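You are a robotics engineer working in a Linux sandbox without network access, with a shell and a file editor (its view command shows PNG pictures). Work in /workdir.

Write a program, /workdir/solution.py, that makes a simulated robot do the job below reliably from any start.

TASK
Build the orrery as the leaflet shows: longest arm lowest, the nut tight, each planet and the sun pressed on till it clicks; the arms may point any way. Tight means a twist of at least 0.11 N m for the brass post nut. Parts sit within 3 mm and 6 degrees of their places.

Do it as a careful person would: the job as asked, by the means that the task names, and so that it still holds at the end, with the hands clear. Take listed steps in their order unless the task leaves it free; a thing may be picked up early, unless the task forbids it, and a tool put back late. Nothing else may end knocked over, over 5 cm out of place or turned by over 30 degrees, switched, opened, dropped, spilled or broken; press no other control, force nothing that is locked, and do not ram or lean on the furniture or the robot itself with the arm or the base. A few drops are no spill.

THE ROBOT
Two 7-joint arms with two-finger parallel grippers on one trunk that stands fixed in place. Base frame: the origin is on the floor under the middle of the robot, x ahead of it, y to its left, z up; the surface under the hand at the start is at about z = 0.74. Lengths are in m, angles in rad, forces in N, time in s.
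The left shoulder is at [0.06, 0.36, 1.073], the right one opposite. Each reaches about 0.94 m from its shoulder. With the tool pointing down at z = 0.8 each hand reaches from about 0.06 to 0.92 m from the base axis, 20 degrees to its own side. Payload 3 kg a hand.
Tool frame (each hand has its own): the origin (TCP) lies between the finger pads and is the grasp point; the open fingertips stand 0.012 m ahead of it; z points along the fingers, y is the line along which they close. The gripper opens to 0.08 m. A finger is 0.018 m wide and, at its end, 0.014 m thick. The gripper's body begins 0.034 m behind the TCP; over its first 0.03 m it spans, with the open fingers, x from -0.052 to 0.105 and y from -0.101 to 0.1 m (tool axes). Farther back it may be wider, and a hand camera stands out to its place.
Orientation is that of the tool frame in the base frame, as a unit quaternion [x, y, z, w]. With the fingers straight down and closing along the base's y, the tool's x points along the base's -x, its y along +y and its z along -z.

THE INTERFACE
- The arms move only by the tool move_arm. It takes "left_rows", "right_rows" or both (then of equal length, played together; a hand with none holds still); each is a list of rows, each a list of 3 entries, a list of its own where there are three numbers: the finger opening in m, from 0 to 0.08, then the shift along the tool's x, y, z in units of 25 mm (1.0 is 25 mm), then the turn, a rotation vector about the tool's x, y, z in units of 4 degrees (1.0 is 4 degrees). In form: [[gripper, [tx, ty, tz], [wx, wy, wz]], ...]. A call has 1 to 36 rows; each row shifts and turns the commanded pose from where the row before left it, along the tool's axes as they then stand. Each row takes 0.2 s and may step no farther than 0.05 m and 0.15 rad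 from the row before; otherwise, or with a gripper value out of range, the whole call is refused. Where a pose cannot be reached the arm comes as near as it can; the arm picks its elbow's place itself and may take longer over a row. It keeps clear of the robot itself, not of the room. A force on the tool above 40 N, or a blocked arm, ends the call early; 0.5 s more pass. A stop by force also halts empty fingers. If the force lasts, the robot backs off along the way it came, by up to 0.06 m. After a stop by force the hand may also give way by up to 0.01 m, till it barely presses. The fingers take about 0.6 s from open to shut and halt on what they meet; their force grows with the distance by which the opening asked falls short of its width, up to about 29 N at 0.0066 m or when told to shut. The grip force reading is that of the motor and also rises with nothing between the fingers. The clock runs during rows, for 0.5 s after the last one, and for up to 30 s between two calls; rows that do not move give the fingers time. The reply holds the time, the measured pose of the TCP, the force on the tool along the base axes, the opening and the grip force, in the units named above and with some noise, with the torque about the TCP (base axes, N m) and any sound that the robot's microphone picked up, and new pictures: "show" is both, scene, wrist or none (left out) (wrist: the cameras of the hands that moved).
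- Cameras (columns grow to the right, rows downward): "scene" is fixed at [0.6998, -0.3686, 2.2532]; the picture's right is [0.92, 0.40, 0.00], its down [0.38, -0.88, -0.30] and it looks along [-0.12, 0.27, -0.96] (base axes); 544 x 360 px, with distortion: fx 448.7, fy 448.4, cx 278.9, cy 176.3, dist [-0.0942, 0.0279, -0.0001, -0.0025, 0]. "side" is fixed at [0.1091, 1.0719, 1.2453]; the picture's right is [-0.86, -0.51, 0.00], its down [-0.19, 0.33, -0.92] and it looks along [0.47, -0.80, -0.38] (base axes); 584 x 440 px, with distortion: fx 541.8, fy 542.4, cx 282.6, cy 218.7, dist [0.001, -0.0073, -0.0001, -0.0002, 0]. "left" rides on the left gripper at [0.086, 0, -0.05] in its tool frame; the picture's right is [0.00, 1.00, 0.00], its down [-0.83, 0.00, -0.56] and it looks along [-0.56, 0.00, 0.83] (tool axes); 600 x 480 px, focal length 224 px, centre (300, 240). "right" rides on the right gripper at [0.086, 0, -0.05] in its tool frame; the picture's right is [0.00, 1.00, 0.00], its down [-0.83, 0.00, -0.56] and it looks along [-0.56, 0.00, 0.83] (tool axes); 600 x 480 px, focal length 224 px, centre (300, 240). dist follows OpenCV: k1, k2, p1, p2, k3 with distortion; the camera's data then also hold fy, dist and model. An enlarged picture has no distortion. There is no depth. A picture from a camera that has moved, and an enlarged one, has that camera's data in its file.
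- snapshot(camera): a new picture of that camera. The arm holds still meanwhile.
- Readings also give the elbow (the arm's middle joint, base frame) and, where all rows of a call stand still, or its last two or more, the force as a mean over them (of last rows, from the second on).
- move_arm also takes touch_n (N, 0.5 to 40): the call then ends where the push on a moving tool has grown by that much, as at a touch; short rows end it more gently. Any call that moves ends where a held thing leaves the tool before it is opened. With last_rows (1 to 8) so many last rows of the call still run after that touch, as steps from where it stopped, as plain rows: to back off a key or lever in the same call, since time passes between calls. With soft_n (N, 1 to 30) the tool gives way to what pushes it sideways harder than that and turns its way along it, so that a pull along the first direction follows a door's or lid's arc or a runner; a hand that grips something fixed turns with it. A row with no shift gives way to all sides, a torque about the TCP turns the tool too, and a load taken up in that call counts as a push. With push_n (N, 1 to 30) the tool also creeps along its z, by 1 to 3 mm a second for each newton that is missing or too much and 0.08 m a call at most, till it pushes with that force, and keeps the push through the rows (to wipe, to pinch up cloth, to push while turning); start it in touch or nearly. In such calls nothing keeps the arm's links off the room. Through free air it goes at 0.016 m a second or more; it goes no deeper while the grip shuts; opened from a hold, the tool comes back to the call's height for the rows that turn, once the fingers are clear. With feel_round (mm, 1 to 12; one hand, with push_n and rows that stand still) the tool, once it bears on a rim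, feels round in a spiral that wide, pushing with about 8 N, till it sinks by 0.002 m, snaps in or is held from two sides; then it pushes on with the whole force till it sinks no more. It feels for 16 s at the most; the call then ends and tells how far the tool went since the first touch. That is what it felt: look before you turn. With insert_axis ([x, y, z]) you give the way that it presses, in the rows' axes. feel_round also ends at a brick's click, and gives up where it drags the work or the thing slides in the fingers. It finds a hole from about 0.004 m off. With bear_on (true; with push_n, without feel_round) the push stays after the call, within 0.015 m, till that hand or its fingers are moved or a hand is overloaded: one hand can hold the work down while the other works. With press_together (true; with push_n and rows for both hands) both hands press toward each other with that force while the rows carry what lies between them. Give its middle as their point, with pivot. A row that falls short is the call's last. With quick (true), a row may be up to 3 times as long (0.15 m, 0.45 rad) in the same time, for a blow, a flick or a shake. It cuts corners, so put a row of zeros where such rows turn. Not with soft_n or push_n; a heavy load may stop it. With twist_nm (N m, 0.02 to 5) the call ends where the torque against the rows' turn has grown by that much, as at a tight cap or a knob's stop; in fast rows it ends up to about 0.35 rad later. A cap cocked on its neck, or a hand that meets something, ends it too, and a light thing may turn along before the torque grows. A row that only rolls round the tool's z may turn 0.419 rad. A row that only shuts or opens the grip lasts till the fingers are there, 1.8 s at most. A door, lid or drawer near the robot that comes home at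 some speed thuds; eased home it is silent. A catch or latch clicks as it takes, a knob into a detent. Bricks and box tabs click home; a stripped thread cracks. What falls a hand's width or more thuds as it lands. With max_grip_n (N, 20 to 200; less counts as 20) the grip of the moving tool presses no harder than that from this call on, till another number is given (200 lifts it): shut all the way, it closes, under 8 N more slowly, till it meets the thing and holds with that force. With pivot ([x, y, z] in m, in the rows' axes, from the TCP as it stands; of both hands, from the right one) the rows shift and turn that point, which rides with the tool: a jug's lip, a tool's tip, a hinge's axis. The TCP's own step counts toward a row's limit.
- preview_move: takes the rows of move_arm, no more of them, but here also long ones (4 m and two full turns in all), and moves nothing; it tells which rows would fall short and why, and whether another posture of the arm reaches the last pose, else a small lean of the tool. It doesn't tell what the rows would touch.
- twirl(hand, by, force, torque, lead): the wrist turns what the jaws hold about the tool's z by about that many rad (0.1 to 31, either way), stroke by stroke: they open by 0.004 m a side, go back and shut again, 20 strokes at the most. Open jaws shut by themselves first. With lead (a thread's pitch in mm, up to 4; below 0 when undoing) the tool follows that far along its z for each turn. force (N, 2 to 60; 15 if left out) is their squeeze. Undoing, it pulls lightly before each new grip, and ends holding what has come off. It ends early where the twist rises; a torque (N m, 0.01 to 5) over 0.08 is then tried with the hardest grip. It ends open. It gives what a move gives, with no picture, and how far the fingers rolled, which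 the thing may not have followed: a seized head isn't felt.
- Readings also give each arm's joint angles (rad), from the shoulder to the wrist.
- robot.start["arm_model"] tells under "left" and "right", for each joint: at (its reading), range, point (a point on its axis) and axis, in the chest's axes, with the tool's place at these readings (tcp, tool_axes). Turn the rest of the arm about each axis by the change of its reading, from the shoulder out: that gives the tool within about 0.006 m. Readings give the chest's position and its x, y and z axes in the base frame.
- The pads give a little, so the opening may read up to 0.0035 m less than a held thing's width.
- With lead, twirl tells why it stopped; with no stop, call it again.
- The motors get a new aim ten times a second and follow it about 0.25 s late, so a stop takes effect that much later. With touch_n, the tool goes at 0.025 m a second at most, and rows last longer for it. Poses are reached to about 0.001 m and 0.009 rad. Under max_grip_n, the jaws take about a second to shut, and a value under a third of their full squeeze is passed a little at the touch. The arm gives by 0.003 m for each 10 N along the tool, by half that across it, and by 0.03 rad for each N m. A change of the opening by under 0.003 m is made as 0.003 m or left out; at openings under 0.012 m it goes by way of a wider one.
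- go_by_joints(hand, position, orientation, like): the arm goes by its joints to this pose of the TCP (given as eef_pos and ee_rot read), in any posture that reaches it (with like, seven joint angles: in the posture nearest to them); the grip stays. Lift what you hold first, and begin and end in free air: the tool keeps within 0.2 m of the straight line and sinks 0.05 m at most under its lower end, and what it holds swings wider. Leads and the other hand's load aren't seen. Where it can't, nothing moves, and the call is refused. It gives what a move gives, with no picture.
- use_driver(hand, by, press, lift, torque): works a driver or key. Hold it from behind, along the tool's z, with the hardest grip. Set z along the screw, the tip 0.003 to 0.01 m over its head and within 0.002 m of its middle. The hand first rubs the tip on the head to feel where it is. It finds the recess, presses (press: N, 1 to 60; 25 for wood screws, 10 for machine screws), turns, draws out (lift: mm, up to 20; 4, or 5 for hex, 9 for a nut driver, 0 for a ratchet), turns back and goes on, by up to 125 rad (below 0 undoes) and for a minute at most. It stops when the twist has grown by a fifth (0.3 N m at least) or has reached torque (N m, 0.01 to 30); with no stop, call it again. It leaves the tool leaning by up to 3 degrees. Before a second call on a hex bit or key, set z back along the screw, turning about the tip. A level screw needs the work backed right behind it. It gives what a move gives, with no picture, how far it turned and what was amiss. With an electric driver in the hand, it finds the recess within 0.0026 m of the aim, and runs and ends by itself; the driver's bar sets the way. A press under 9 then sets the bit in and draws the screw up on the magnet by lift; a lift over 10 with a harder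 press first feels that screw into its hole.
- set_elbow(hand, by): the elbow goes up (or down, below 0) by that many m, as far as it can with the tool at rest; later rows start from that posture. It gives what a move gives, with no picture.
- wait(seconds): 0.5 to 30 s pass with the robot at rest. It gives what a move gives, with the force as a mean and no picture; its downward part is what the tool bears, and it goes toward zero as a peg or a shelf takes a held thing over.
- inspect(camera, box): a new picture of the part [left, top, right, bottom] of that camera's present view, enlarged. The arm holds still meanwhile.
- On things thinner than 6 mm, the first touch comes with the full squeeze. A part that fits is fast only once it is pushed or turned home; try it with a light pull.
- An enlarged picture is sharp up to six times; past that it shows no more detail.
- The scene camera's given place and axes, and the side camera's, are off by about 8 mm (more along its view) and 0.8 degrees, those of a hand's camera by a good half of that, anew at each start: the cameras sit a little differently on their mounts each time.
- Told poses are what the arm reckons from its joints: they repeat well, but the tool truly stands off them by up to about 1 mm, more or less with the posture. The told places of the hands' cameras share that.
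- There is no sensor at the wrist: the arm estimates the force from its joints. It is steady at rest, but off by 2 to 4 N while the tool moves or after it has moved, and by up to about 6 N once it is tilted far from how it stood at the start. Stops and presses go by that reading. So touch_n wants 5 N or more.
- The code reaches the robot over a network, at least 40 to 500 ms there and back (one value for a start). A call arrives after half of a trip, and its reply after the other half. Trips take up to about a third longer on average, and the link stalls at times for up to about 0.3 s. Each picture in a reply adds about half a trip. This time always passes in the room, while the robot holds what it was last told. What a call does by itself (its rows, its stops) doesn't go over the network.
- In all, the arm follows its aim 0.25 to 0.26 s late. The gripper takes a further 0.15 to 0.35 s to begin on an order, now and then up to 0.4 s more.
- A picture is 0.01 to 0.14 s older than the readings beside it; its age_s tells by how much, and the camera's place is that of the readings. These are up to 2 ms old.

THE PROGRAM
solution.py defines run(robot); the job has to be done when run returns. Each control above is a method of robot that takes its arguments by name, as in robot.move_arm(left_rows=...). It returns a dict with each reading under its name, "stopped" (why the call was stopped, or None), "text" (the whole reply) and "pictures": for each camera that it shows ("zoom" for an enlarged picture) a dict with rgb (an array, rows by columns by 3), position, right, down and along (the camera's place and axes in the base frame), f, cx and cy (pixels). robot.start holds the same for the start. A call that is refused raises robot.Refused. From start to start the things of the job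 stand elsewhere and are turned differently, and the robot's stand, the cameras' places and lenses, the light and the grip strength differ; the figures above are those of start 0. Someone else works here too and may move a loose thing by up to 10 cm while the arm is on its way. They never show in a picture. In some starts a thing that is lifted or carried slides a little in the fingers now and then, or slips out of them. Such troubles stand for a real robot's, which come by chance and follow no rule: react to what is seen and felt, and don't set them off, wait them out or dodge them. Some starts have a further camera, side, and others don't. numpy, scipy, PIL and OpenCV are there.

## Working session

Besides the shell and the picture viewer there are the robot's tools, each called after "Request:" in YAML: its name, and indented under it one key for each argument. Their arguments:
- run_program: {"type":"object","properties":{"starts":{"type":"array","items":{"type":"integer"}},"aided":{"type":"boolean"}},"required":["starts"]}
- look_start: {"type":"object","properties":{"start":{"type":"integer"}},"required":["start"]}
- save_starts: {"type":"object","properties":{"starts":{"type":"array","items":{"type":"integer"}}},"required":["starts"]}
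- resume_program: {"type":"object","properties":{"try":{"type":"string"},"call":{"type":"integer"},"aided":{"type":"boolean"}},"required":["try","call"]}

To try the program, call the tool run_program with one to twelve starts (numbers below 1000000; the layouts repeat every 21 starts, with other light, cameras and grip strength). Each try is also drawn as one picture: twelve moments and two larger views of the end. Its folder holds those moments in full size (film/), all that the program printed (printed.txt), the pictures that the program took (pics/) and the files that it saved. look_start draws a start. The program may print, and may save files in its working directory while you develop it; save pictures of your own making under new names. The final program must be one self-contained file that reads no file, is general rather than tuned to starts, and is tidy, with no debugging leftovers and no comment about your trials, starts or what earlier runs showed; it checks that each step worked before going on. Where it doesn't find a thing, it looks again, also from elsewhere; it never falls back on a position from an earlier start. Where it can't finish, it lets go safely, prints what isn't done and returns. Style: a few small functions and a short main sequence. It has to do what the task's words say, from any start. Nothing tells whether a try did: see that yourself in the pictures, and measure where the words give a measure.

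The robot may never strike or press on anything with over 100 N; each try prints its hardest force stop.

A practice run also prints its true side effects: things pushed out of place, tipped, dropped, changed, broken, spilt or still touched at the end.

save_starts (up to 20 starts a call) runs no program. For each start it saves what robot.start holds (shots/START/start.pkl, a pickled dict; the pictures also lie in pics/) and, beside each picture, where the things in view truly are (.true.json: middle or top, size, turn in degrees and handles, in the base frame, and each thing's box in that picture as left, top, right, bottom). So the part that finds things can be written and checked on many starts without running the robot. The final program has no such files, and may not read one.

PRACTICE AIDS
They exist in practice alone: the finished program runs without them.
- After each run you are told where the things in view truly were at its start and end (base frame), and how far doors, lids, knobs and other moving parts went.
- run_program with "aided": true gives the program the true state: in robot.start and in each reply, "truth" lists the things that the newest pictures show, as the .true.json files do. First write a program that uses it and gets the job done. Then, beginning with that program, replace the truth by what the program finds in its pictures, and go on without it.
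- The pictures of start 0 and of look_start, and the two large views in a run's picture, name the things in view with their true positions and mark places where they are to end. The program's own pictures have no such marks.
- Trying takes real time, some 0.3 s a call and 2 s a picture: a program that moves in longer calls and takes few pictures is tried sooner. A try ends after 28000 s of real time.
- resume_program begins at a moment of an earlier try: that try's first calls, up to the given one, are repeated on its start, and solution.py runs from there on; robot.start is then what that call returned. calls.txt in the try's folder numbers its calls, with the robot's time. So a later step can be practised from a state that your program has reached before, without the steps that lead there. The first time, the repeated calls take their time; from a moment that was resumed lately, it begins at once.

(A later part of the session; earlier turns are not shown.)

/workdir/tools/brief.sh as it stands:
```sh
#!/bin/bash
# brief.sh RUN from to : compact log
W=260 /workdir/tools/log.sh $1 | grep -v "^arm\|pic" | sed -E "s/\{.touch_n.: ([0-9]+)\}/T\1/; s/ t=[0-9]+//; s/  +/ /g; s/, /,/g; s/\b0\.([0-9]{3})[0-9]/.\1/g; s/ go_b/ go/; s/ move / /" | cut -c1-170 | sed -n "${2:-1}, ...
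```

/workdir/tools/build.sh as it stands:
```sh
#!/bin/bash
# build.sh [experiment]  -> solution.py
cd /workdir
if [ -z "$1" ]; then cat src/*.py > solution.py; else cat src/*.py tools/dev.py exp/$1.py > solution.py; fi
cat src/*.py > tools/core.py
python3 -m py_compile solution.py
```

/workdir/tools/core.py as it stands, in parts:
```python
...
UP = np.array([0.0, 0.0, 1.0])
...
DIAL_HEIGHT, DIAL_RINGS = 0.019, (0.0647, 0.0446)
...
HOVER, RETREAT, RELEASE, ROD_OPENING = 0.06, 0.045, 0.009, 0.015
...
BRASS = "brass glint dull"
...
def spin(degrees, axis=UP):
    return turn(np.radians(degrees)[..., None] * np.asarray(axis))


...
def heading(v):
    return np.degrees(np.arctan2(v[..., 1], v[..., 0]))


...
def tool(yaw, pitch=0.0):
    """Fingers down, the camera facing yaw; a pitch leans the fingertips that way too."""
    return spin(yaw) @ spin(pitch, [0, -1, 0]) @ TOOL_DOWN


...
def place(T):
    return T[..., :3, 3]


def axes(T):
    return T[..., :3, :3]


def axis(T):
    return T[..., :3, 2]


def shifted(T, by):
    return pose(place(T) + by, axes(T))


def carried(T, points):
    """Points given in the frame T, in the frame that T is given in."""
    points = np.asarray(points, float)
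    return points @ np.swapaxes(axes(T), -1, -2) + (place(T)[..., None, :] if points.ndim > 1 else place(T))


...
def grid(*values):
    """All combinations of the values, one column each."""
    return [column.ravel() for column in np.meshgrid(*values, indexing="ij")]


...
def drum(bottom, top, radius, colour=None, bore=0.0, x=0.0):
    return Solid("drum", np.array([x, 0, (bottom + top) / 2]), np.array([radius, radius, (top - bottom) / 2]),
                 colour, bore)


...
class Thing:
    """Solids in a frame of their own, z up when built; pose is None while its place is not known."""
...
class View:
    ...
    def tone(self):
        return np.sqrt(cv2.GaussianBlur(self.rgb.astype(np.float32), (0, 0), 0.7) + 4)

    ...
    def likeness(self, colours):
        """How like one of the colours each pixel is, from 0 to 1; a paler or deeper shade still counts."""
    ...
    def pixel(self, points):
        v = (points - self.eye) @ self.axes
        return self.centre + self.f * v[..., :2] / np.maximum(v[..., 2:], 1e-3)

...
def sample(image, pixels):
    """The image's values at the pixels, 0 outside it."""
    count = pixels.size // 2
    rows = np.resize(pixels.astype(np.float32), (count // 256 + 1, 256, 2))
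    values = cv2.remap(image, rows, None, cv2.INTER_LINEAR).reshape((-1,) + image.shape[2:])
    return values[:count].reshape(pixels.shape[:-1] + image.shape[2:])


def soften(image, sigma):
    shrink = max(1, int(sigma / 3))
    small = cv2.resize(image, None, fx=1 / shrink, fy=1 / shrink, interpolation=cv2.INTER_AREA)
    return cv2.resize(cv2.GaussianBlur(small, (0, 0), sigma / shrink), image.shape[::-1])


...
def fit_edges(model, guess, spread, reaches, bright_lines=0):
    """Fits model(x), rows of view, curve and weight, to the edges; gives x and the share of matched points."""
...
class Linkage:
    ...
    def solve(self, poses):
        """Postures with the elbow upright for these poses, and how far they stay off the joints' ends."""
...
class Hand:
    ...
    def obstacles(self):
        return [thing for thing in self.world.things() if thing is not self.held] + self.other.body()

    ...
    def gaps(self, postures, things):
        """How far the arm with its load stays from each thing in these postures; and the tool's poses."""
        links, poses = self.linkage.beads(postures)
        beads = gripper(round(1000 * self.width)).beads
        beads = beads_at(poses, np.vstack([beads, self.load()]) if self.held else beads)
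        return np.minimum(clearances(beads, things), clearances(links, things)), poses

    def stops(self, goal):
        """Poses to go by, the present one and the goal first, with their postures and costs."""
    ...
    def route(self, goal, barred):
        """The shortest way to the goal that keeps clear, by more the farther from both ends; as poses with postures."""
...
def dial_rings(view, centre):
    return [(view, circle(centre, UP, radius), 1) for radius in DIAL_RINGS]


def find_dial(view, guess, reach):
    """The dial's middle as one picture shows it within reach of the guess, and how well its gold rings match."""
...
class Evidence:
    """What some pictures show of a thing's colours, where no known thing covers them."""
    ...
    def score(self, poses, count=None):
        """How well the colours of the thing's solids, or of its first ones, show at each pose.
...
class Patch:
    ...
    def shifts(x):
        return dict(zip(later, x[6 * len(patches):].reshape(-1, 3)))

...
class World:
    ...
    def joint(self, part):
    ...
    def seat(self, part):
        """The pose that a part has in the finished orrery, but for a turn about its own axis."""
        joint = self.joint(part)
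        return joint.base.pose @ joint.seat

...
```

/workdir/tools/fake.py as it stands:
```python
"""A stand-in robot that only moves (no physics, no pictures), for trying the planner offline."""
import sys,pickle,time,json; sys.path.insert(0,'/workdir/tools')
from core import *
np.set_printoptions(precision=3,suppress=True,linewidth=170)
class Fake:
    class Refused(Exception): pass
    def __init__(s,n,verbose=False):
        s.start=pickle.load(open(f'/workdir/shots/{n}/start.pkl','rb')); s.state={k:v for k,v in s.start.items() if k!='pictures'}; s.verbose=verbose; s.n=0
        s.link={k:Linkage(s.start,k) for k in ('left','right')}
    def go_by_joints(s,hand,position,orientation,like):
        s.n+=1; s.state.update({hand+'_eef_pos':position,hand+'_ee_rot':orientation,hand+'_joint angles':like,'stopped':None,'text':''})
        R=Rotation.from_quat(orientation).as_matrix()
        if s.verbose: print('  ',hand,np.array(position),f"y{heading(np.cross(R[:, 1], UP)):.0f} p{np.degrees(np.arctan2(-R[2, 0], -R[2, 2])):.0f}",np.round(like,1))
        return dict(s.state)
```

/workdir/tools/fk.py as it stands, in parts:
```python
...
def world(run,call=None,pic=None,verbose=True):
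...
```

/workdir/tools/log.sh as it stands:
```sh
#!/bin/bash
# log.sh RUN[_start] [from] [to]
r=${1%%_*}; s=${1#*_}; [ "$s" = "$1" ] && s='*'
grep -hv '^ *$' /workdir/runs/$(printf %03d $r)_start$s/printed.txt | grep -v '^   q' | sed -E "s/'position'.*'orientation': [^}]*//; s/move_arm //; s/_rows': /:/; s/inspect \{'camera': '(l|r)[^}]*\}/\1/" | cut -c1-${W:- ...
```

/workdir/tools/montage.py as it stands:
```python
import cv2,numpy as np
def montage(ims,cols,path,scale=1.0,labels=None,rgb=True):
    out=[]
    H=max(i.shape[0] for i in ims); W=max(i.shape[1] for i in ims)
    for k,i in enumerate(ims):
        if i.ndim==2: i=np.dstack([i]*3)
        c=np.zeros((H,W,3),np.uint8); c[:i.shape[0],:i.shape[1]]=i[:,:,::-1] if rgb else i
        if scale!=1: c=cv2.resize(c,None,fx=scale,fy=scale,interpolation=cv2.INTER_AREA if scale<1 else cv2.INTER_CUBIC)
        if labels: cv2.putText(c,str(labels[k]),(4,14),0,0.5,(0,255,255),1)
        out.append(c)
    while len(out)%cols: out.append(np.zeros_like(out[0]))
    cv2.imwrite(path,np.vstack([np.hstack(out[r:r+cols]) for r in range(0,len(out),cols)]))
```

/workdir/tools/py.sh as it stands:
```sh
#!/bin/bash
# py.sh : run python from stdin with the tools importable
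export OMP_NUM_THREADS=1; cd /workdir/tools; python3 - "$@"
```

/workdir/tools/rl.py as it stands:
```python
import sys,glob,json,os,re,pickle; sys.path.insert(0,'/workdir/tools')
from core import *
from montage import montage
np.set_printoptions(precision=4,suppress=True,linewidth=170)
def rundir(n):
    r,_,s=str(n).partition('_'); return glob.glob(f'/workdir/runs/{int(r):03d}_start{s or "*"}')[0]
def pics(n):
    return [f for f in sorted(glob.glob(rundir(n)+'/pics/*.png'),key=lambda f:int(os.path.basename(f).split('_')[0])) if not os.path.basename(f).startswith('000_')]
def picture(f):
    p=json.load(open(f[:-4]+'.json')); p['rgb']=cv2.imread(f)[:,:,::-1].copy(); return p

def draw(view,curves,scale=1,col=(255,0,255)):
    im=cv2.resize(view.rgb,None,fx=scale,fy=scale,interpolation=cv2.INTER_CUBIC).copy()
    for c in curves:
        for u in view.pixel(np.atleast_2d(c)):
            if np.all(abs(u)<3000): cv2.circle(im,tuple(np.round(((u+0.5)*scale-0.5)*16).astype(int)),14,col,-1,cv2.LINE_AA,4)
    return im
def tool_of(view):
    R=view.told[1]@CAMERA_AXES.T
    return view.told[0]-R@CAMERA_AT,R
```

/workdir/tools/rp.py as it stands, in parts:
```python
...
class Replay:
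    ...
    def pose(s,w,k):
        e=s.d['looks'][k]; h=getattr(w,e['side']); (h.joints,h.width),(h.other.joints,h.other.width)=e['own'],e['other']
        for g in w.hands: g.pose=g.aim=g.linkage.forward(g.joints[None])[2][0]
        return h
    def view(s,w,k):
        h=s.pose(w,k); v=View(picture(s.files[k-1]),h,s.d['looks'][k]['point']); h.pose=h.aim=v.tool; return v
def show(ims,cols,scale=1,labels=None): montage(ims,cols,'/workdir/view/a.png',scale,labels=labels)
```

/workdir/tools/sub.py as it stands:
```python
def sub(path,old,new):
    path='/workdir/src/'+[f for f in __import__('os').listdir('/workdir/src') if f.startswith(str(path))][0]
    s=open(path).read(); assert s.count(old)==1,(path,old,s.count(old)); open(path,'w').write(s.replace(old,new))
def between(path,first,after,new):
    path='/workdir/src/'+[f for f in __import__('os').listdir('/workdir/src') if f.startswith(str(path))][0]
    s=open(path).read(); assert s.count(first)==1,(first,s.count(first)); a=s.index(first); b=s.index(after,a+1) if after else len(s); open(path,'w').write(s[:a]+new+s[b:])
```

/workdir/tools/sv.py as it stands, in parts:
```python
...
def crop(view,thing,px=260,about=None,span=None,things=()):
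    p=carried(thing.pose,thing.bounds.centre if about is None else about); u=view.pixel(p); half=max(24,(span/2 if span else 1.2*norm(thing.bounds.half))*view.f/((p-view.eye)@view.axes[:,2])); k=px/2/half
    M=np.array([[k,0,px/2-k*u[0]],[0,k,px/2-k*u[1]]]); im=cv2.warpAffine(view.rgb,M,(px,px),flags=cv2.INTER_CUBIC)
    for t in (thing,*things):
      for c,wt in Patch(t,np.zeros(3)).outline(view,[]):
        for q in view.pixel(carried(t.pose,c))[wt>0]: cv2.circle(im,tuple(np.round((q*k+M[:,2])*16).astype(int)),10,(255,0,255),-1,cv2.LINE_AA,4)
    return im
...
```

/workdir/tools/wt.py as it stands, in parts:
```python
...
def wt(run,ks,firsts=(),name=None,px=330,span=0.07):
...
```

```bash
cd /workdir && cat tools/sv.py | head -40; tools/brief.sh 54_0 20 40; tools/brief.sh 54_4 | awk '/STEP nut/{f=1} f{print; n++} n>34{exit}'
```

```text
from rl import *
class Stub:
    def __init__(s,start): s.start=start
def load(n,run=38,name='survey.pkl'):
    d=pickle.load(open(rundir(f'{run}_{n}')+'/'+name,'rb')); w=World(Stub(d['start'])); V=[]
    for h in w.hands: h.mount,h.cast=d['mount'][h.side],d['cast'][h.side]
    for e in d['views']:
        h=w.left if e['side']=='left' else w.right
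        (h.joints,h.width),(h.other.joints,h.other.width)=e['own'],e['other']; V.append(View(e['picture'],h,e['point'])); V[-1].tag=e['tag']; V[-1].point=e['point']
    w.corner=d['corner']; w.room=make_room(*w.corner[:2]); w.truth=d['truth']; w.V=V; w.d=d
    w.S=[v for v in V[2:] if v.tag=='stock' and abs(v.point[2]-TABLE_Z)<1e-6]
    return w
def ortho(w,views=None,z=0.745,res=0.002):
    X,Y=np.meshgrid(w.corner[0]+np.arange(.66,-.06,-res),w.corner[1]+np.arange(1.5,-0.04,-res),indexing='ij'); P=np.dstack([X,Y,X*0+z])
    out=np.zeros(X.shape+(3,),np.uint8); best=np.full(X.shape,9.)
    for v in views or w.S:
        u=v.pixel(P); d=np.where(v.inside(u),norm(P-v.eye,axis=-1),9); m=d<best; out[m]=sample(v.rgb,u)[m]; best=np.minimum(best,d)
    out[int(.66/res),::5]=out[::5,int(1.5/res)]=(255,0,255)
    return out
def overlay(view,things,scale=1):
    return draw(view,[carried(t.pose,c)[wt>0] for t in things for c,wt in Patch(t,np.zeros(3)).outline(view,[])],scale)
def crop(view,thing,px=260,about=None,span=None,things=()):
    p=carried(thing.pose,thing.bounds.centre if about is None else about); u=view.pixel(p); half=max(24,(span/2 if span else 1.2*norm(thing.bounds.half))*view.f/((p-view.eye)@view.axes[:,2])); k=px/2/half
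    M=np.array([[k,0,px/2-k*u[0]],[0,k,px/2-k*u[1]]]); im=cv2.warpAffine(view.rgb,M,(px,px),flags=cv2.INTER_CUBIC)
    for t in (thing,*things):
      for c,wt in Patch(t,np.zeros(3)).outline(view,[]):
        for q in view.pixel(carried(t.pose,c))[wt>0]: cv2.circle(im,tuple(np.round((q*k+M[:,2])*16).astype(int)),10,(255,0,255),-1,cv2.LINE_AA,4)
    return im
def error(w,part):
    """Distance between the truth's middle and that of the found pose, and the tilts."""
    key=part.name.split()[0]+(' arm' if part.kind=='arm' else ' ball' if part.kind=='planet' else '')
    t=[t for n,t in w.truth.items() if n.endswith(key)]
    if not t: return None
    return 1000*norm(carried(part.pose,part.bounds.centre)-t[0]['centre']), angle(axis(part.pose),UP)-t[0]['tilt']
#35 L go [0.455,.121,.975] y-60 p10 F [-1,-1,0] w .080 
#37 L go [0.484,.089,.981] y-105 p-0 F [0,1,-2] w .080 
#39 L go [.455,0.07,.979] y-165 p-10 F [-1,0,-1] w .080 
#41 L go [.502,.064,.980] y-30 p-10 F [0,0,1] w .080 
#43 L go [.480,.128,.975] y-90 p10 F [1,0,-1] w .080 
#45 L go [.435,0.051,.975] y30 p10 F [1,1,-1] w .080 
FAILED Failed("the stand's dial is not in view")
STEP nut at call 344
#345 L go [.598,0.364,.908] y-15 p30 F [2,-1,1] w .021 
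#347 L go [.670,.356,.922] y-135 p10 F [0,0,2] w .021 
close nut 0.7
#349 L [.670,.356,.922] y-135 p10 F [1,0,2] w .037 cpu2 
#350 L go [.662,.347,.832] y154 p33 F [0,0,0] w .037 
#351 L T9 [.662,.348,.773] y154 p33 F [1,0,0] w .037 
#352 L [.662,.348,.773] y154 p33 F [1,0,1] w .021 
#353 L T12 [.662,.348,.832] y154 p33 F [1,1,-1] w .021 
#354 L go [.607,.001,.926] y180 p33 F [1,0,0] w .021 
#355 R go [.541,-.036,.997] y30 p40 F [0,-1,0] w .021 
base 0.67
regrasp 0.8 0.81 0.9 0.0
watch 0.73 [ 1.8 -0.4 0. ]
miss [-0.23 -0.02 20.71] 0.9
#358 L [.606,-.000,.917] y180 p33 F [1,2,-1] w .021 
#359 L [.607,.000,.908] y180 p33 F [0,1,0] w .021 
watch 0.7 [ 1.6 -0.5 -0.3]
miss [ 1.18 -0.44 2.24] 0.3
#362 L [.605,-0.001,.917] y180 p33 F [1,1,-1] w .021 
#363 L [.605,.001,.908] y180 p33 F [1,0,0] w .021 
watch 0.66 [ 1.4 -0.6 -0.5]
miss [0.07 0.6 2.08] 0.3
#366 L [.604,-0.001,.917] y180 p33 F [0,0,-1] w .021 
#367 L [0.606,.000,.908] y180 p33 F [1,1,0] w .021 
watch 0.62 [ 1.4 -0.7 -0.5]
miss [0.22 0.23 2.92] 0.3
#370 L T8 [.606,.000,.905] y180 p33 F [0,0,1] w .021 ["stopped in row 3 (left hand): the force on the tool changed by as much as was asked; the commanded pose now lies on
#371 L [.606,.000,.905] y180 p33 F [0,0,0] w .032 ['heard: thud']
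#372 L [.630,.000,.943] y180 p33 F [1,1,0] w .032 ['heard: thud,thud']
#373 L go [.340,.380,1.1202] y0 p-0 F [1,-1,2] w .032 
#374 R go [.558,-.028,1.0656] y30 p10 F [0,-2,1] w .021 
dial 0.81 [.607 .000 .759]
#376 R go [.339,-0.38,1.12] y0 p0 F [-1,-2,2] w .021 
#377 L go [.520,.000,1.0125] y-0 p40 F [2,-1,0] w .032 
```

```bash
cd /workdir && grep -n "^#36[4-9]\|^#37[01]" runs/054_start4/printed.txt | cut -c1-420; cat tools/wt.py; cat tools/rl.py | head -40
```

```text
536:#364 pic137 left  
537:#365 pic138 right  
540:#366 t=725 L move  [0.6046, -0.001, 0.9178] y180 p33 F [0, 0, -1] w 0.0215  
541:#367 t=727 L move  [0.606, 0.0008, 0.9088] y180 p33 F [1, 1, 0] w 0.0215  
542:#368 pic139 left  
543:#369 pic140 right  
546:#370 t=729 L move {'touch_n': 8} [0.6061, 0.0007, 0.9054] y180 p33 F [0, 0, 1] w 0.0215  ["stopped in row 3 (left hand): the force on the tool changed by as much as was asked; the commanded pose now lies on the row's line, as far along as the tool got"]
547:#371 t=730 L move  [0.6061, 0.0007, 0.9053] y180 p33 F [0, 0, 0] w 0.0325  ['heard: thud']
"""replays watch on saved picture pairs: wt(run,[k...]) """
from rp import *
import core,time
def wt(run,ks,firsts=(),name=None,px=330,span=0.07):
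    R=Replay(run); ims=[]; g=None; sk=np.zeros(3); b=None
    for k in ks:
        w=R.world(k); hand=[h for h in w.hands if h.held][0]; part=hand.held; joint=w.joint(part)
        views=[R.view(w,k),R.view(w,k+1)]; R.pose(w,k); hand.pose=hand.aim=views[0].tool
        if g is not None and g[0]==part.name: hand.grasp=g[1]; joint.base.pose=joint.base.pose if k in firsts else b
        g0=hand.grasp; part.pose=hand.pose@hand.grasp
        hand.look=lambda *a:views[0]; hand.other.look=lambda *a:views[1]; e0=views[1].eye.copy(); t=time.time()
        print(k,part.name,end=' ')
        w.skew=sk
        try: watch(w,hand,k in firsts)
        except Failed as e: print('FAIL',e)
        _,miss,lean=offset(w,part); g=part.name,hand.grasp; sk=w.skew; b=joint.base.pose
        print('    miss',np.round(1000*(miss-joint.depth*UP),2),round(lean,1),'eye',np.round(1000*(views[1].eye-e0),1),'grasp',np.round(1000*(place(hand.grasp)-place(g0)),1),round(angle(axis(hand.grasp),axis(g0)),1),f'{time.time()-t:.1f}s')
        ims+= [crop(v,part,px,about=joint.tip,span=span,things=[joint.base]) for v in views]
    return ims
import sys,glob,json,os,re,pickle; sys.path.insert(0,'/workdir/tools')
from core import *
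from montage import montage
np.set_printoptions(precision=4,suppress=True,linewidth=170)
def rundir(n):
    r,_,s=str(n).partition('_'); return glob.glob(f'/workdir/runs/{int(r):03d}_start{s or "*"}')[0]
def pics(n):
    return [f for f in sorted(glob.glob(rundir(n)+'/pics/*.png'),key=lambda f:int(os.path.basename(f).split('_')[0])) if not os.path.basename(f).startswith('000_')]
def picture(f):
    p=json.load(open(f[:-4]+'.json')); p['rgb']=cv2.imread(f)[:,:,::-1].copy(); return p

def draw(view,curves,scale=1,col=(255,0,255)):
    im=cv2.resize(view.rgb,None,fx=scale,fy=scale,interpolation=cv2.INTER_CUBIC).copy()
    for c in curves:
        for u in view.pixel(np.atleast_2d(c)):
            if np.all(abs(u)<3000): cv2.circle(im,tuple(np.round(((u+0.5)*scale-0.5)*16).astype(int)),14,col,-1,cv2.LINE_AA,4)
    return im
def tool_of(view):
    R=view.told[1]@CAMERA_AXES.T
    return view.told[0]-R@CAMERA_AT,R
```

```bash
cd /workdir && tools/py.sh <<'E'
from wt import *
ims=wt('54_4',[133,135,137,139],[133],px=400,span=0.06)
R=Replay('54_4'); w=R.world(139)
vs=[R.view(w,k) for k in (139,140)]
raw=[cv2.resize(v.rgb,(500,400))[:,50:450] for v in vs]
show([ims[0],ims[1],ims[6],ims[7]]+raw,3,1)
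E
```

```text
133 nut base 0.67
regrasp 0.8 0.81 0.9 0.0
watch 0.73 [ 1.8 -0.4  0. ]
    miss [-0.23 -0.02 20.71] 0.9 eye [ 1.8 -0.4  0. ] grasp [-0.2  0.4  0.2] 0.8 1.1s
135 nut watch 0.7 [ 1.6 -0.5 -0.3]
    miss [ 1.18 -0.44  2.24] 0.3 eye [ 1.6 -0.5 -0.3] grasp [ 0.2 -0.1  0.3] 0.4 0.2s
137 nut watch 0.66 [ 1.4 -0.6 -0.5]
    miss [0.07 0.6  2.08] 0.3 eye [ 1.4 -0.6 -0.5] grasp [ 0.2  0.  -0.1] 0.2 0.2s
139 nut watch 0.62 [ 1.4 -0.7 -0.5]
    miss [0.22 0.23 2.92] 0.3 eye [ 1.4 -0.7 -0.5] grasp [ 0.2  0.  -0. ] 0.2 0.3s
```

View /workdir/view/a.png

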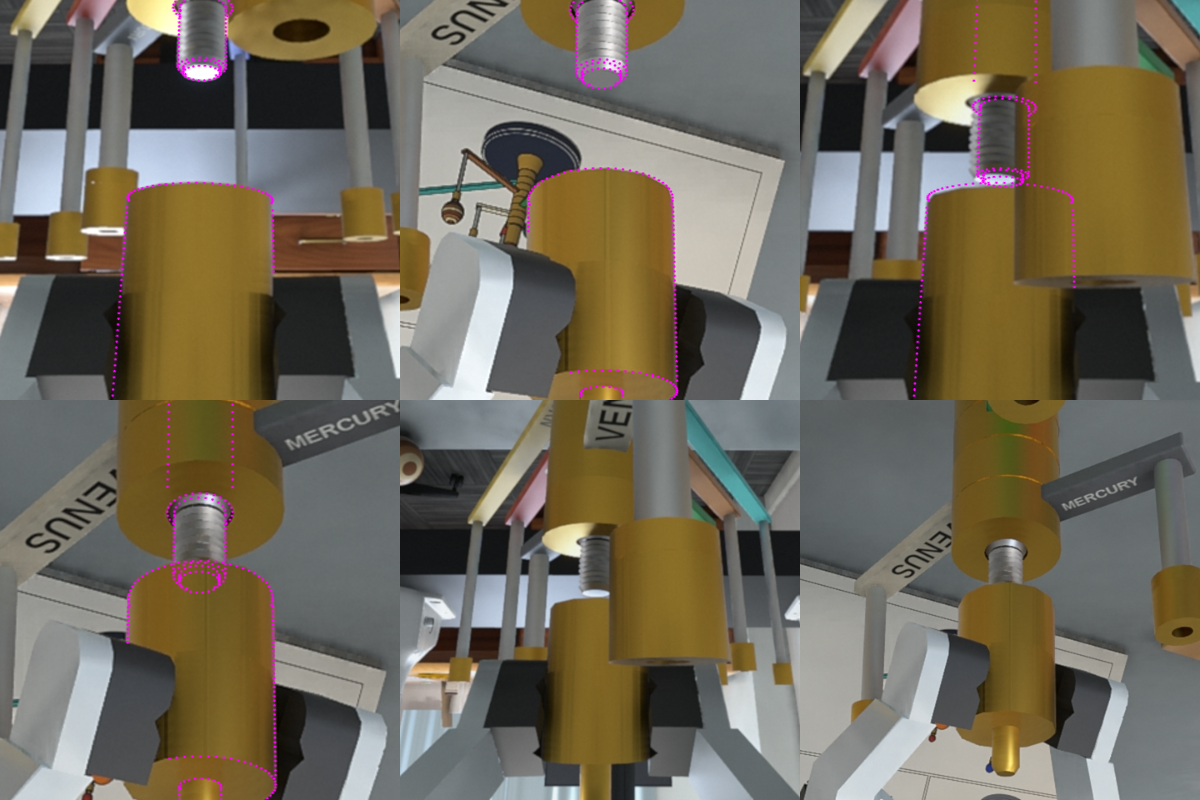

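```bash
cd /workdir && tools/py.sh <<'E'
from rp import *
R=Replay('54_0'); ims=[]
for k in range(15,23):
    w=R.world(k); v=R.view(w,k); dial=carried(w.stand.pose,DIAL_HEIGHT*UP)
    c,m=find_dial(v,dial,0.04); print(k,np.round(c,4),round(m,2),np.round(dial,4),round(v.scale))
    ims.append(cv2.resize(draw(v,[cu for _,cu,_ in dial_rings(v,c)]),(300,240),interpolation=cv2.INTER_AREA))
show(ims,4,1)
E
```

```text
15 [0.5132 0.0625 0.7709] 0.1 [0.4811 0.0771 0.759 ] 1927
16 [0.4897 0.1162 0.765 ] 0.12 [0.4811 0.0771 0.759 ] 1934
17 [0.4774 0.0812 0.7666] 0.97 [0.4811 0.0771 0.759 ] 1926
18 [0.5141 0.0567 0.7636] 0.09 [0.4811 0.0771 0.759 ] 1927
19 [0.4556 0.0436 0.7642] 0.14 [0.4811 0.0771 0.759 ] 1928
20 [0.4722 0.039  0.7676] 0.15 [0.4811 0.0771 0.759 ] 1935
21 [0.4798 0.081  0.7666] 0.97 [0.4811 0.0771 0.759 ] 1930
22 [0.4737 0.0756 0.7667] 0.97 [0.4811 0.0771 0.759 ] 1928
```

```bash
cd /workdir && tools/py.sh <<'E'
from sub import *
between(40,'    glow, best = view.tone','    centre, match = fit_edges(lambda x: dial_rings','''    glow, best = view.tone[..., :2].sum(-1), guess
    glow = np.minimum(soften(glow, 0.0011 * view.scale) - soften(glow, 0.003 * view.scale), 0.7)
    for across in (np.arange(-reach, reach, 0.002), np.arange(-0.008, 0.0081, 0.001)):
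        rings = np.concatenate([curve for _, curve, _ in dial_rings(view, best)])[::2]
        layers = [np.column_stack(grid(across, across, [up])) for up in np.arange(-0.012, 0.0121, 0.004)]
        scores = [sample(glow, view.pixel(rings + shifts[:, None])).mean(1) for shifts in layers]
        best = best + np.concatenate(layers)[np.argmax(scores)]
''')
E
tools/build.sh; tools/py.sh <<'E'
from rp import *
import time
R=Replay('54_0'); ims=[]
for k in range(15,23):
    w=R.world(k); v=R.view(w,k); dial=carried(w.stand.pose,DIAL_HEIGHT*UP); t=time.time()
    c,m=find_dial(v,dial,0.04); print(k,np.round(c,4),round(m,2),round(time.time()-t,2))
t=time.time(); print(find_dial(v,dial,0.16),time.time()-t)
E
tools/brief.sh 54_3 | awk '/STEP uranus at/{f=1} f{print; n++} n>60{exit}' | grep -v "^watch\|^miss" | tail -24 | cut -c1-150
```

```text
15 [0.4756 0.0749 0.7672] 0.97 0.07
16 [0.4737 0.0781 0.7665] 0.96 0.07
17 [0.4774 0.0812 0.7666] 0.97 0.07
18 [0.4806 0.0793 0.7675] 0.97 0.08
19 [0.4805 0.0755 0.7678] 0.99 0.06
20 [0.4778 0.0789 0.7677] 1.0 0.07
21 [0.4798 0.081  0.7666] 0.97 0.06
22 [0.4737 0.0756 0.7667] 0.97 0.06
(array([0.4737, 0.0756, 0.7667]), np.float64(0.9690819954872131)) 0.6960718631744385
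#1038 L [.387,-.062,0.915] y-124 p38 F [1,-4,0] w 0.02 
#1041 L [.385,-.063,.923] y-124 p38 F [0,-6,-2] w 0.02 
#1042 L [.388,-.061,.914] y-124 p38 F [-2,-7,2] w 0.02 
#1045 L [.385,-0.064,.923] y-124 p38 F [-1,-5,-2] w 0.02 
#1046 L [0.387,-.062,.914] y-124 p38 F [-2,-4,1] w 0.02 
#1049 R [.396,-.081,.856] y-60 p-89 F [2,0,0] w .015 
#1050 R [.387,-.064,.856] y-60 p-89 F [2,0,2] w .015 
#1051 R [0.388,-.064,.856] y-60 p-89 F [3,2,2] w .004 
#1054 L [0.386,-.063,.923] y-124 p38 F [-1,-5,-2] w 0.02 
#1055 L [.387,-.062,.914] y-124 p38 F [0,-6,0] w 0.02 
#1058 L [.385,-.062,.923] y-124 p39 F [0,-6,-2] w 0.02 
#1059 L [.387,-.060,.914] y-124 p39 F [1,-6,1] w 0.02 
#1062 L [.385,-.062,.922] y-125 p39 F [0,-6,0] w 0.02 
#1063 L [.388,-.062,.914] y-125 p39 F [0,-5,1] w 0.02 
#1066 L [.385,-.062,.923] y-125 p39 F [1,-6,0] w 0.02 
#1067 L [.387,-.061,.913] y-125 p39 F [-2,-6,1] w 0.02 
#1070 L [.387,-.061,.912] y-125 p39 F [-2,-5,1] w 0.02 
#1071 L [.387,-.061,.911] y-125 p39 F [-2,-5,3] w 0.02 
#1072 L [.387,-.061,.910] y-125 p39 F [-3,-6,5] w 0.02 
#1073 L [.387,-.061,.909] y-125 p39 F [-3,-5,6] w 0.02 
#1074 L [.387,-.061,0.908] y-124 p39 F [-4,-6,8] w 0.02 
#1075 L [.387,-.061,.907] y-124 p39 F [-4,-7,8] w 0.02 
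#1076 L [.387,-.061,.905] y-124 p39 F [-2,-7,6] w 0.02 
#1077 L [.387,-.061,.903] y-124 p39 F [-4,-6,6] w 0.02 ['heard: snap']
```

```bash
cd /workdir && cat tools/fk.py; grep "^#107[89]\|^#108" runs/054_start3/printed.txt | cut -c1-160; tools/py.sh <<'E'
from rp import *
import fk
R=Replay('54_3'); k=max(R.d['looks']); w=R.world(k)
for h in w.hands:
    h.held=None
    T=shifted(h.pose,-RETREAT*axis(h.pose)-(0.010*UP if h is w.left else 0)); h.joints=h.linkage.solve(T[None])[0][0]; h.pose=h.aim=T; h.width=0.031 if h is w.left else 0.015
w.parts['uranus'].pose=w.seat(w.parts['uranus'])
for unseen in ([],[Thing("unseen", "unseen", [drum(0, 0.17, 0.33)], w.stand.pose)]):
  w.unseen=unseen
  for h in w.hands:
    th=h.obstacles(); g=h.gaps(h.joints[None],th)[0][:,0]
    print(h.side,[(t.name,round(x*1000,1)) for t,x in zip(th,g) if x<0.02])
    try: print([np.round(place(s),3) for s,q in h.route(h.home,[])])
    except NoWay as e: print(e)
E
```

```text
"""offline world from a saved state with the Fake robot: w=world('49_1',925)"""
from fake import *
import glob
def world(run,call=None,pic=None,verbose=True):
    r,_,s=run.partition('_'); d=pickle.load(open(glob.glob(f'/workdir/runs/{int(r):03d}_start{s}')[0]+'/log.pkl','rb'))
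    st=d['states'][call] if call else d['looks'][pic or max(d['looks'])]['state']
    w=World(Fake(int(s)%21,verbose))
    for n,(T,f) in st['parts'].items(): w.parts[n].pose=None if T is None else np.array(T); w.parts[n].fitted=f
    for p,T in zip(w.props,st['props']): p.pose=None if T is None else np.array(T)
    w.corner=np.array(st['corner']); w.room=make_room(*w.corner[:2]); w.unseen=[]; w.d=d
    for h in w.hands: put(h,h.home)
    return w
def put(h,T,width=None):
    q=h.linkage.solve(T[None])[0][0]; v=h.robot.verbose; h.robot.verbose=False
    if width is not None: h.robot.state[h.side+'_gripper_width']=width
    h.read(h.robot.go_by_joints(h.side,place(T).tolist(),Rotation.from_matrix(axes(T)).as_quat().tolist(),q.tolist())); h.aim=h.pose; h.robot.verbose=v
#108 pic47 right  
#1078 t=2138 L move  [0.3878, -0.0613, 0.905] y-124 p39 F [-1, -5, 0] w 0.02  
#1079 t=2139 L move  [0.387, -0.0612, 0.9045] y-124 p39 F [0, -7, -1] w 0.031  
#1080 t=2141 L move  [0.4086, -0.0417, 0.9392] y-124 p39 F [-1, -4, 0] w 0.031  
#1081 t=2143 R move  [0.3873, -0.0646, 0.8563] y-60 p-89 F [1, 1, 1] w 0.0157  
#1082 t=2144 R move  [0.4095, -0.1033, 0.8563] y-60 p-89 F [0, 1, 2] w 0.0157  
#1083 t=2148 L go_b  [0.3398, 0.3802, 1.12] y-0 p0 F [0, -3, -2] w 0.031  
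left []
[array([0.34, 0.38, 1.12])]
right []
[array([ 0.375, -0.165,  0.868]), array([ 0.34, -0.38,  1.12])]
left [('unseen', np.float64(4.9))]
[array([0.34, 0.38, 1.12])]
right [('unseen', np.float64(-88.3))]
[array([ 0.41 , -0.104,  0.898]), array([ 0.445, -0.165,  1.018]), array([ 0.34, -0.38,  1.12])]
```

```bash
cd /workdir && ls runs/054_start3 | head; tail -3 runs/054_start3/calls.txt | cut -c1-300; tools/py.sh <<'E'
from rp import *
import fk
R=Replay('54_3'); k=max(R.d['looks']); w=R.world(k)
print(w.right.joints, w.right.linkage.solve(w.right.pose[None]))
h=w.right; q0=h.joints.copy()
w.left.held=None; w.left.joints=w.left.linkage.solve(w.left.home[None])[0][0]; w.left.pose=w.left.home
T=shifted(h.pose,-RETREAT*axis(h.pose)); h.joints=q0+h.linkage.solve(T[None])[0][0]-h.linkage.solve(h.pose[None])[0][0]; h.pose=h.aim=T; h.width=0.0157
w.parts['uranus'].pose=w.seat(w.parts['uranus'])
w.unseen=[Thing("unseen", "unseen", [drum(0, 0.17, 0.33)], w.stand.pose)]
th=h.obstacles(); g=h.gaps(h.joints[None],th)[0][:,0]
print(h.side,[(t.name,round(x*1000,1)) for t,x in zip(th,g) if x<0.03])
try: print([np.round(place(s),3) for s,q in h.route(h.home,[])])
except NoWay as e: print(e)
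s,q,c=h.stops(h.home); G=h.gaps(q,th)[0]
for i in range(21): print(np.round(place(s[i]),3),c[i],[(t.name,round(x*1000)) for t,x in zip(th,G[:,i]) if x<0.018])
E
```

```text
calls.txt
film
film.png
log.pkl
pics
printed.txt
solution.py
1081 2142.6 s move_arm
1082 2144.2 s move_arm
1083 2148.3 s go_by_joints
[0.162 0.579 0.087 2.297 1.283 1.587 0.222] (array([[0.25 , 0.577, 0.   , 2.295, 1.31 , 1.628, 0.212]]), array([0.69]))
right [('unseen', np.float64(-88.4))]
the right hand finds no clear way to [ 0.34 -0.38  1.12]
[ 0.41  -0.104  0.858] 0.0 [('unseen', -88)]
[ 0.34 -0.38  1.12] 0.0 []
[ 0.319 -0.242  1.08 ] 0.5 []
[ 0.34 -0.38  1.12] 0.5 []
[ 0.41  -0.104  0.898] 0.2 [('unseen', -68)]
[ 0.41  -0.104  0.948] 0.2 [('unseen', -20)]
[ 0.41  -0.104  1.008] 0.2 []
[ 0.41  -0.104  1.088] 0.2 []
[ 0.41  -0.104  1.178] 0.2 []
[ 0.48  -0.104  0.868] 0.76 [('unseen', -87)]
[ 0.48  -0.104  1.018] 0.76 []
[ 0.445 -0.044  0.868] 0.76 [('unseen', -100), ('jupiter arm', 2)]
[ 0.445 -0.044  1.018] 0.76 []
[ 0.375 -0.044  0.868] 0.76 [('unseen', -100), ('uranus arm', 2), ('uranus', 7), ('jupiter arm', 14)]
[ 0.375 -0.044  1.018] 0.76 []
[ 0.34  -0.104  0.868] 0.76 [('unseen', -77)]
[ 0.34  -0.104  1.018] 0.76 []
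[ 0.375 -0.165  0.868] 0.76 [('unseen', -63)]
[ 0.375 -0.165  1.018] 0.76 []
[ 0.445 -0.165  0.868] 0.76 [('unseen', -76)]
[ 0.445 -0.165  1.018] 0.76 []
```

```bash
cd /workdir && tools/py.sh <<'E'
from sub import *
sub(50,'[drum(0, 0.17, 0.33)]','[drum(-1, 0.17, 0.33)]')
E
W=200 tools/log.sh 54_2 | awk '/STEP earth at/{f=1} f{print; n++} n>150{exit}' | sed -E "s/ t=[0-9]+//; s/  +/ /g; s/, /,/g; s/\b0\.([0-9]{3})[0-9]/.\1/g; s/ go_b/ go/; s/ move / /" | grep -v "^arm [nusjvm]" | cut -c1-100 | tr '\n' ';' | sed 's/Trying/\nTrying/g' | cut -c1-3800
```

```text
STEP earth at call 616;#617 L go [.793,.594,.889] y-75 p20 F [-3,3,2] w .015 ;#618 pic218 left ;#619 L go [.796,.548,.894] y60 p10 F [-1,3,0] w .015 ;#620 pic219 left ;close earth 0.71;#621 L [.796,.548,.894] y60 p10 F [-1,3,0] w .034 cpu3 ;#622 L go [.798,.559,.815] y166 p-33 F [-1,3,2] w .034 ;#623 L {'touch_n': 9} [.798,.559,0.756] y166 p-33 F [-1,3,1] w .034 ;#624 L [.798,.559,.755] y166 p-33 F [-1,3,1] w .017 ;#625 L {'touch_n': 12} [.798,.559,.815] y166 p-33 F [-2,4,0] w .017 ;#626 R [.340,-.379,1.1201] y0 p0 F [0,-1,-2] w .015 ;#627 R go [.509,.071,.857] y-75 p-99 F [-2,-2,-3] w .015 ;#628 pic220 right ;arm earth arm 0.85 -143.6 [-2. 1.6];#629 L go [.488,.114,1.0311] y-2 p35 F [0,3,0] w .017 ;#630 L go [.489,.114,.941] y-2 p35 F [-2,3,3] w .017 ;#631 pic221 left ;#632 pic222 right ;base 0.89;peg 2.3 31.7 [ 0.8 -0.1 1.2];watch 0.7 [1.4 1. 1.2];miss [ 2.53 11.77 25.53] 31.5;#633 L [.489,.114,.941] y-2 p35 F [-2,3,3] w .017 ;
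Trying again: the earth has turned too far in the fingers.;#634 L go [.489,.114,.981] y-2 p35 F [0,3,0] w .017 ;#635 L go [.633,.491,0.97] y-2 p35 F [0,2,0] w .017 ;#636 R go [.544,.010,1.0178] y-75 p-98 F [-2,-2,-4] w .015 ;#637 R go [.468,.087,.974] y-38 p-48 F [-1,0,-2] w .015 ;#638 R go [.513,.188,1.0658] y-30 p10 F [0,-1,-2] w .015 ;#639 pic223 right ;dial 0.8 [0.561 .159 .759];arm earth arm 0.81 -142.7 [-2. 1.3];#640 R [0.513,0.189,1.0653] y-30 p10 F [0,-1,-1] w .015 cpu3 ;#641 R go [.509,.069,0.969] y-75 p-82 F [-1,-2,-4] w .015 ;#642 R go [.508,.069,.878] y-75 p-82 F [-2,-3,-4] w .015 ;#643 pic224 right ;arm earth arm 0.82 -143.7 [-2.1 1.3];#644 L go [.490,.117,.979] y-48 p43 F [-1,4,1] w .017 ;#645 L go [.491,.118,.939] y-48 p43 F [-2,3,2] w .017 ;#646 pic225 left ;#647 pic226 right ;base 0.93;peg 9.5 29.6 [-3.2 2.6 -0.9];watch 0.83 [1.6 1.5 1.1];miss [-3.02 -8.14 22.7 ] 30.1;#648 L [.491,.118,.939] y-48 p43 F [-2,3,3] w .017 ;
Trying again: the earth has turned too far in the fingers.;#649 L go [.491,.118,0.979] y-47 p43 F [-1,3,0] w .017 ;#650 L go [.633,.491,.969] y-48 p43 F [-3,2,1] w .017 ;#651 R go [.509,.070,.969] y-75 p-82 F [-1,-2,-5] w .015 ;#652 R go [.504,.160,1.0658] y0 p10 F [0,-2,-1] w .015 ;#653 pic227 right ;dial 0.76 [.561 .159 .759];arm earth arm 0.83 -143.4 [-1.6 1.1];#654 R [.504,.160,1.0656] y-0 p10 F [0,-2,-1] w .015 cpu2 ;#655 R go [.455,.095,.965] y-27 p-46 F [-1,1,-2] w .015 ;#656 R go [.520,.074,1.0153] y-60 p-99 F [-3,-2,-3] w .015 ;#657 R go [.520,.074,.865] y-60 p-99 F [-2,-2,-3] w .015 ;#658 pic228 right ;arm earth arm 0.79 -143.7 [-2. 1.2];#659 REFUSED goy_joints it found no way there; nothing moved;#660 L go [.478,.301,1.0804] y-20 p-0 F [-1,4,-2] w .017 ;#661 L go [.492,.110,.941] y13 p34 F [0,4,1] w .017 ;#662 pic229 left ;#663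 pic230 right ;base 0.9;peg 2.7 0.9 [0.6 0.5 0.4];watch 0.8 [1.3 1.4 1.3];miss [ 0.32 -1.49 22.57] 0.5;#664 L [.491,.110,.930] y13 p35 F [-1,4,1] w .017 ;#665 L [.492,0.113,0.921] y13 p35 F [-2,2,0] w .017 ;#666 pic231 left ;#667 pic232 right ;watch 0.84 [1.4 1.6 1.6];miss [0.49 0.95 1.52] 0.2;#668 L [.490,0.11,.930] y13 p35 F [1,3,-2] w .017 ;#669 L [.492,0.112,.921] y13 p35 F [0,3,2] w .017 ;#670 pic233 left ;#671 pic234 right ;watch 0.84 [1.4 1.5 1.7];miss [0.04 0.1 2.3 ] 0.5;#672 R [.506,.095,.868] y-60 p-99 F [-3,-2,-3] w .015 ;#673 R [.496,.113,.871] y-60 p-99 F [-1,-2,-3] w .015 ;#674 R [.496,.113,.871] y-60 p-99 F [0,-1,-3] w 0.005 ;#675 pic235 left ;#676 pic236 right ;watch 0.83 [1.3 1.9 1.7];miss [ 0.14 -0.22 2.46] 0.6;#677 L [.492,.112,.919] y13 p35 F [0,3,3] w .017 ;#678 L [.492,.111,.918] y14 p35 F [-1,4,4] w .017 ;#679 L [.492,.111,.917] y14 p35 F [-1,4,6] w .017 ;#680 L [.492,.111,0.917] y14 p35 F [-1,4,7] w .017 ;#681 L [.492,.111,0.916] y14 p35 F [-2,3,6] w .017 ;#682 L [.492,.111,.914] y14 p35 F [-2,4,8] w .017 ;#683 L [.492,.111,.912] y14 p35 F [1,4,7] w .017 ['heard: snap'];#684 L [.492,.111,.912] y14 p35 F [1,3,4] w .017 ;#685 L [.492,.111,.911] y14 p35 F [0,2,2] w .028 ;#686 L [.468,.099,.948] y14 p35 F [0,4,-1] w .028 ;#687 R [.497,.112,0.872] y-60 p-99 F [-2,-2,-4] w 0.016 ;#688 R [.518,.074,.864] y-60 p-99 F [-3,-1,-3] w 0.016 ;#689 R go [.553,.013,0.875] y-60 p-99 F [-2,-2,-5] w 0.016 ;#690 R go [.340,-.380,1.1201] y0 p-0 F [1,0,-1] w 0.016 ;#691 L go [0.512,.131,1.0647] y30 p10 F [-1,2,-1] w .028 ;#692 pic237 left ;dial 0.73 [.561 .159 .759];arm earth arm 0.37 179.2 [-1.9 1.9];#693 L go [.409,.121,1.002] y30 p26 F [1,3,1] w .028 ;#694 pic238 left ;#695 L go [.465,0.223,1.0378] y-75 p30 F [-2,2,0] w .028 ;#696 pic239 left ;seated mark 0.36 0.19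;#697 L go [.497,0.15,1.0476] y-90 p20 F [-1,2,0] w .028 ;#698 pic240 left ;#699 L go [.529,.094,1.048] y150 p20 F [-2,3,0] w .028 ;#700 pic241 left ;close earth 0.58;#701 L go [.433,.113,1.0733] y-180 p-20 F [0,4,1] w .028 ;#702 pic242 left ;#703 L go [.663,0.113,1.036] y180 p20 F [-3,2,1] w .028 ;#704 pic243 left ;#705 L go [.593,.088,.917] y165 p30 F [-3,2,1] w .028 ;#706 pic244 left ;#707 L go [0.491,.120,0.96] y-45 p24 F [0,2,2] w .028 ;#708 L go [.490,.119,.919] y-45 p24 F [-1,3,3] w .028 ;#709 pic245 left ;close earth 0.25;#710 L go [.489,.113,.920] y15 p24 F [-2,1,1] w .028 ;#711 pic246 left ;#712 L go [.488,0.113,1.0104] y15 p24 F [-1,2,-1] w .028 ;
```

```bash
cd /workdir && tools/py.sh <<'E'
from rp import *
R=Replay('54_2'); w=R.world(237); v=R.view(w,237); arm=w.parts['earth arm']
print(heading(arm.pose[:3,0]))
turns=np.arange(-180,180,3.); seeds=pose(place(w.seat(arm)), spin(turns) @ axes(arm.pose)); ev=Evidence(arm,[v]); s=ev.score(seeds)
print([(int(t),round(x,2)) for t,x in zip(turns,s) if x>s.max()-0.08])
a=crop(v,arm,560,about=np.zeros(3),span=0.3); 
like=(v.likeness('green')*255).astype(np.uint8); import copy; v2=copy.copy(v); v2.rgb=np.dstack([like]*3)
show([a,crop(v2,arm,560,about=np.zeros(3),span=0.3)],2,1)
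E
```

```text
-143.71873684140553
[(-39, np.float64(0.44)), (-36, np.float64(0.36))]
```

View /workdir/view/a.png

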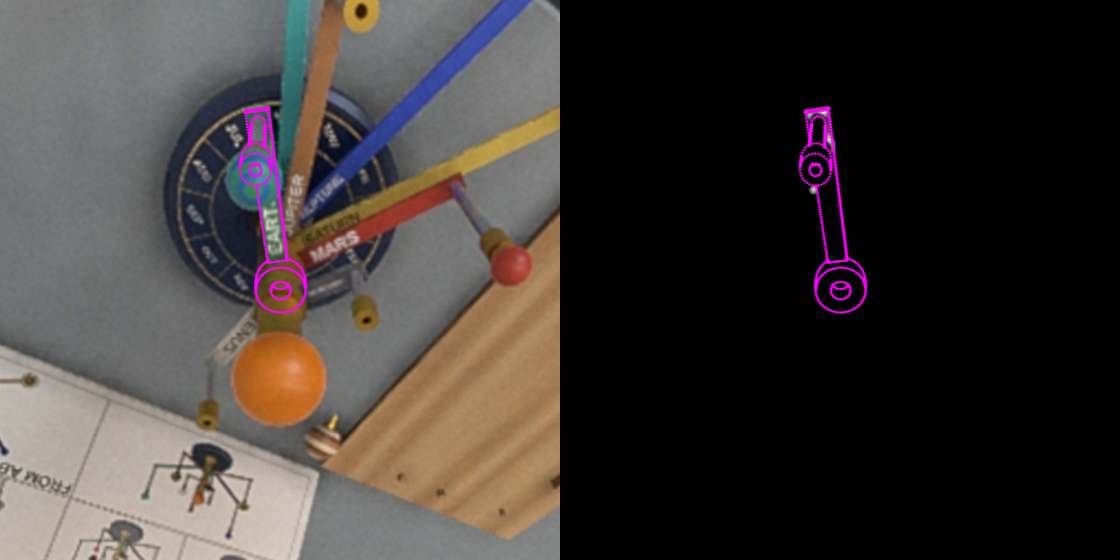

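```bash
cd /workdir && tools/py.sh <<'E'
from wt import *
ims=wt('54_2',[221],[221],px=400,span=0.07)+wt('54_2',[229],[229],px=400,span=0.07)
R=Replay('54_2'); w=R.world(221); import copy
for k in (221,222):
    v=R.view(w,k); part=w.parts['earth']; part.pose=R.view(w,221).tool@w.left.grasp
    v2=copy.copy(v); v2.rgb=np.dstack([(v.likeness(BRASS)*255).astype(np.uint8)]*3); ims.append(crop(v2,part,400,about=w.joint(part).tip,span=0.07))
show([ims[0],ims[1],ims[2],ims[4],ims[5],ims[3]],3,1)
E
```

```text
221 earth base 0.89
peg 2.3 31.7 [ 0.8 -0.1  1.2]
watch 0.7 [1.4 1.  1.2]
    miss [ 2.53 11.77 25.53] 31.5 eye [1.4 1.  1.2] grasp [-1.1  0.1 -0.3] 32.1 0.5s
229 earth base 0.9
peg 2.7 0.9 [0.6 0.5 0.4]
watch 0.8 [1.3 1.4 1.3]
    miss [ 0.32 -1.49 22.57] 0.5 eye [1.3 1.4 1.3] grasp [-0.9 -0.   0.7] 0.4 0.5s
```

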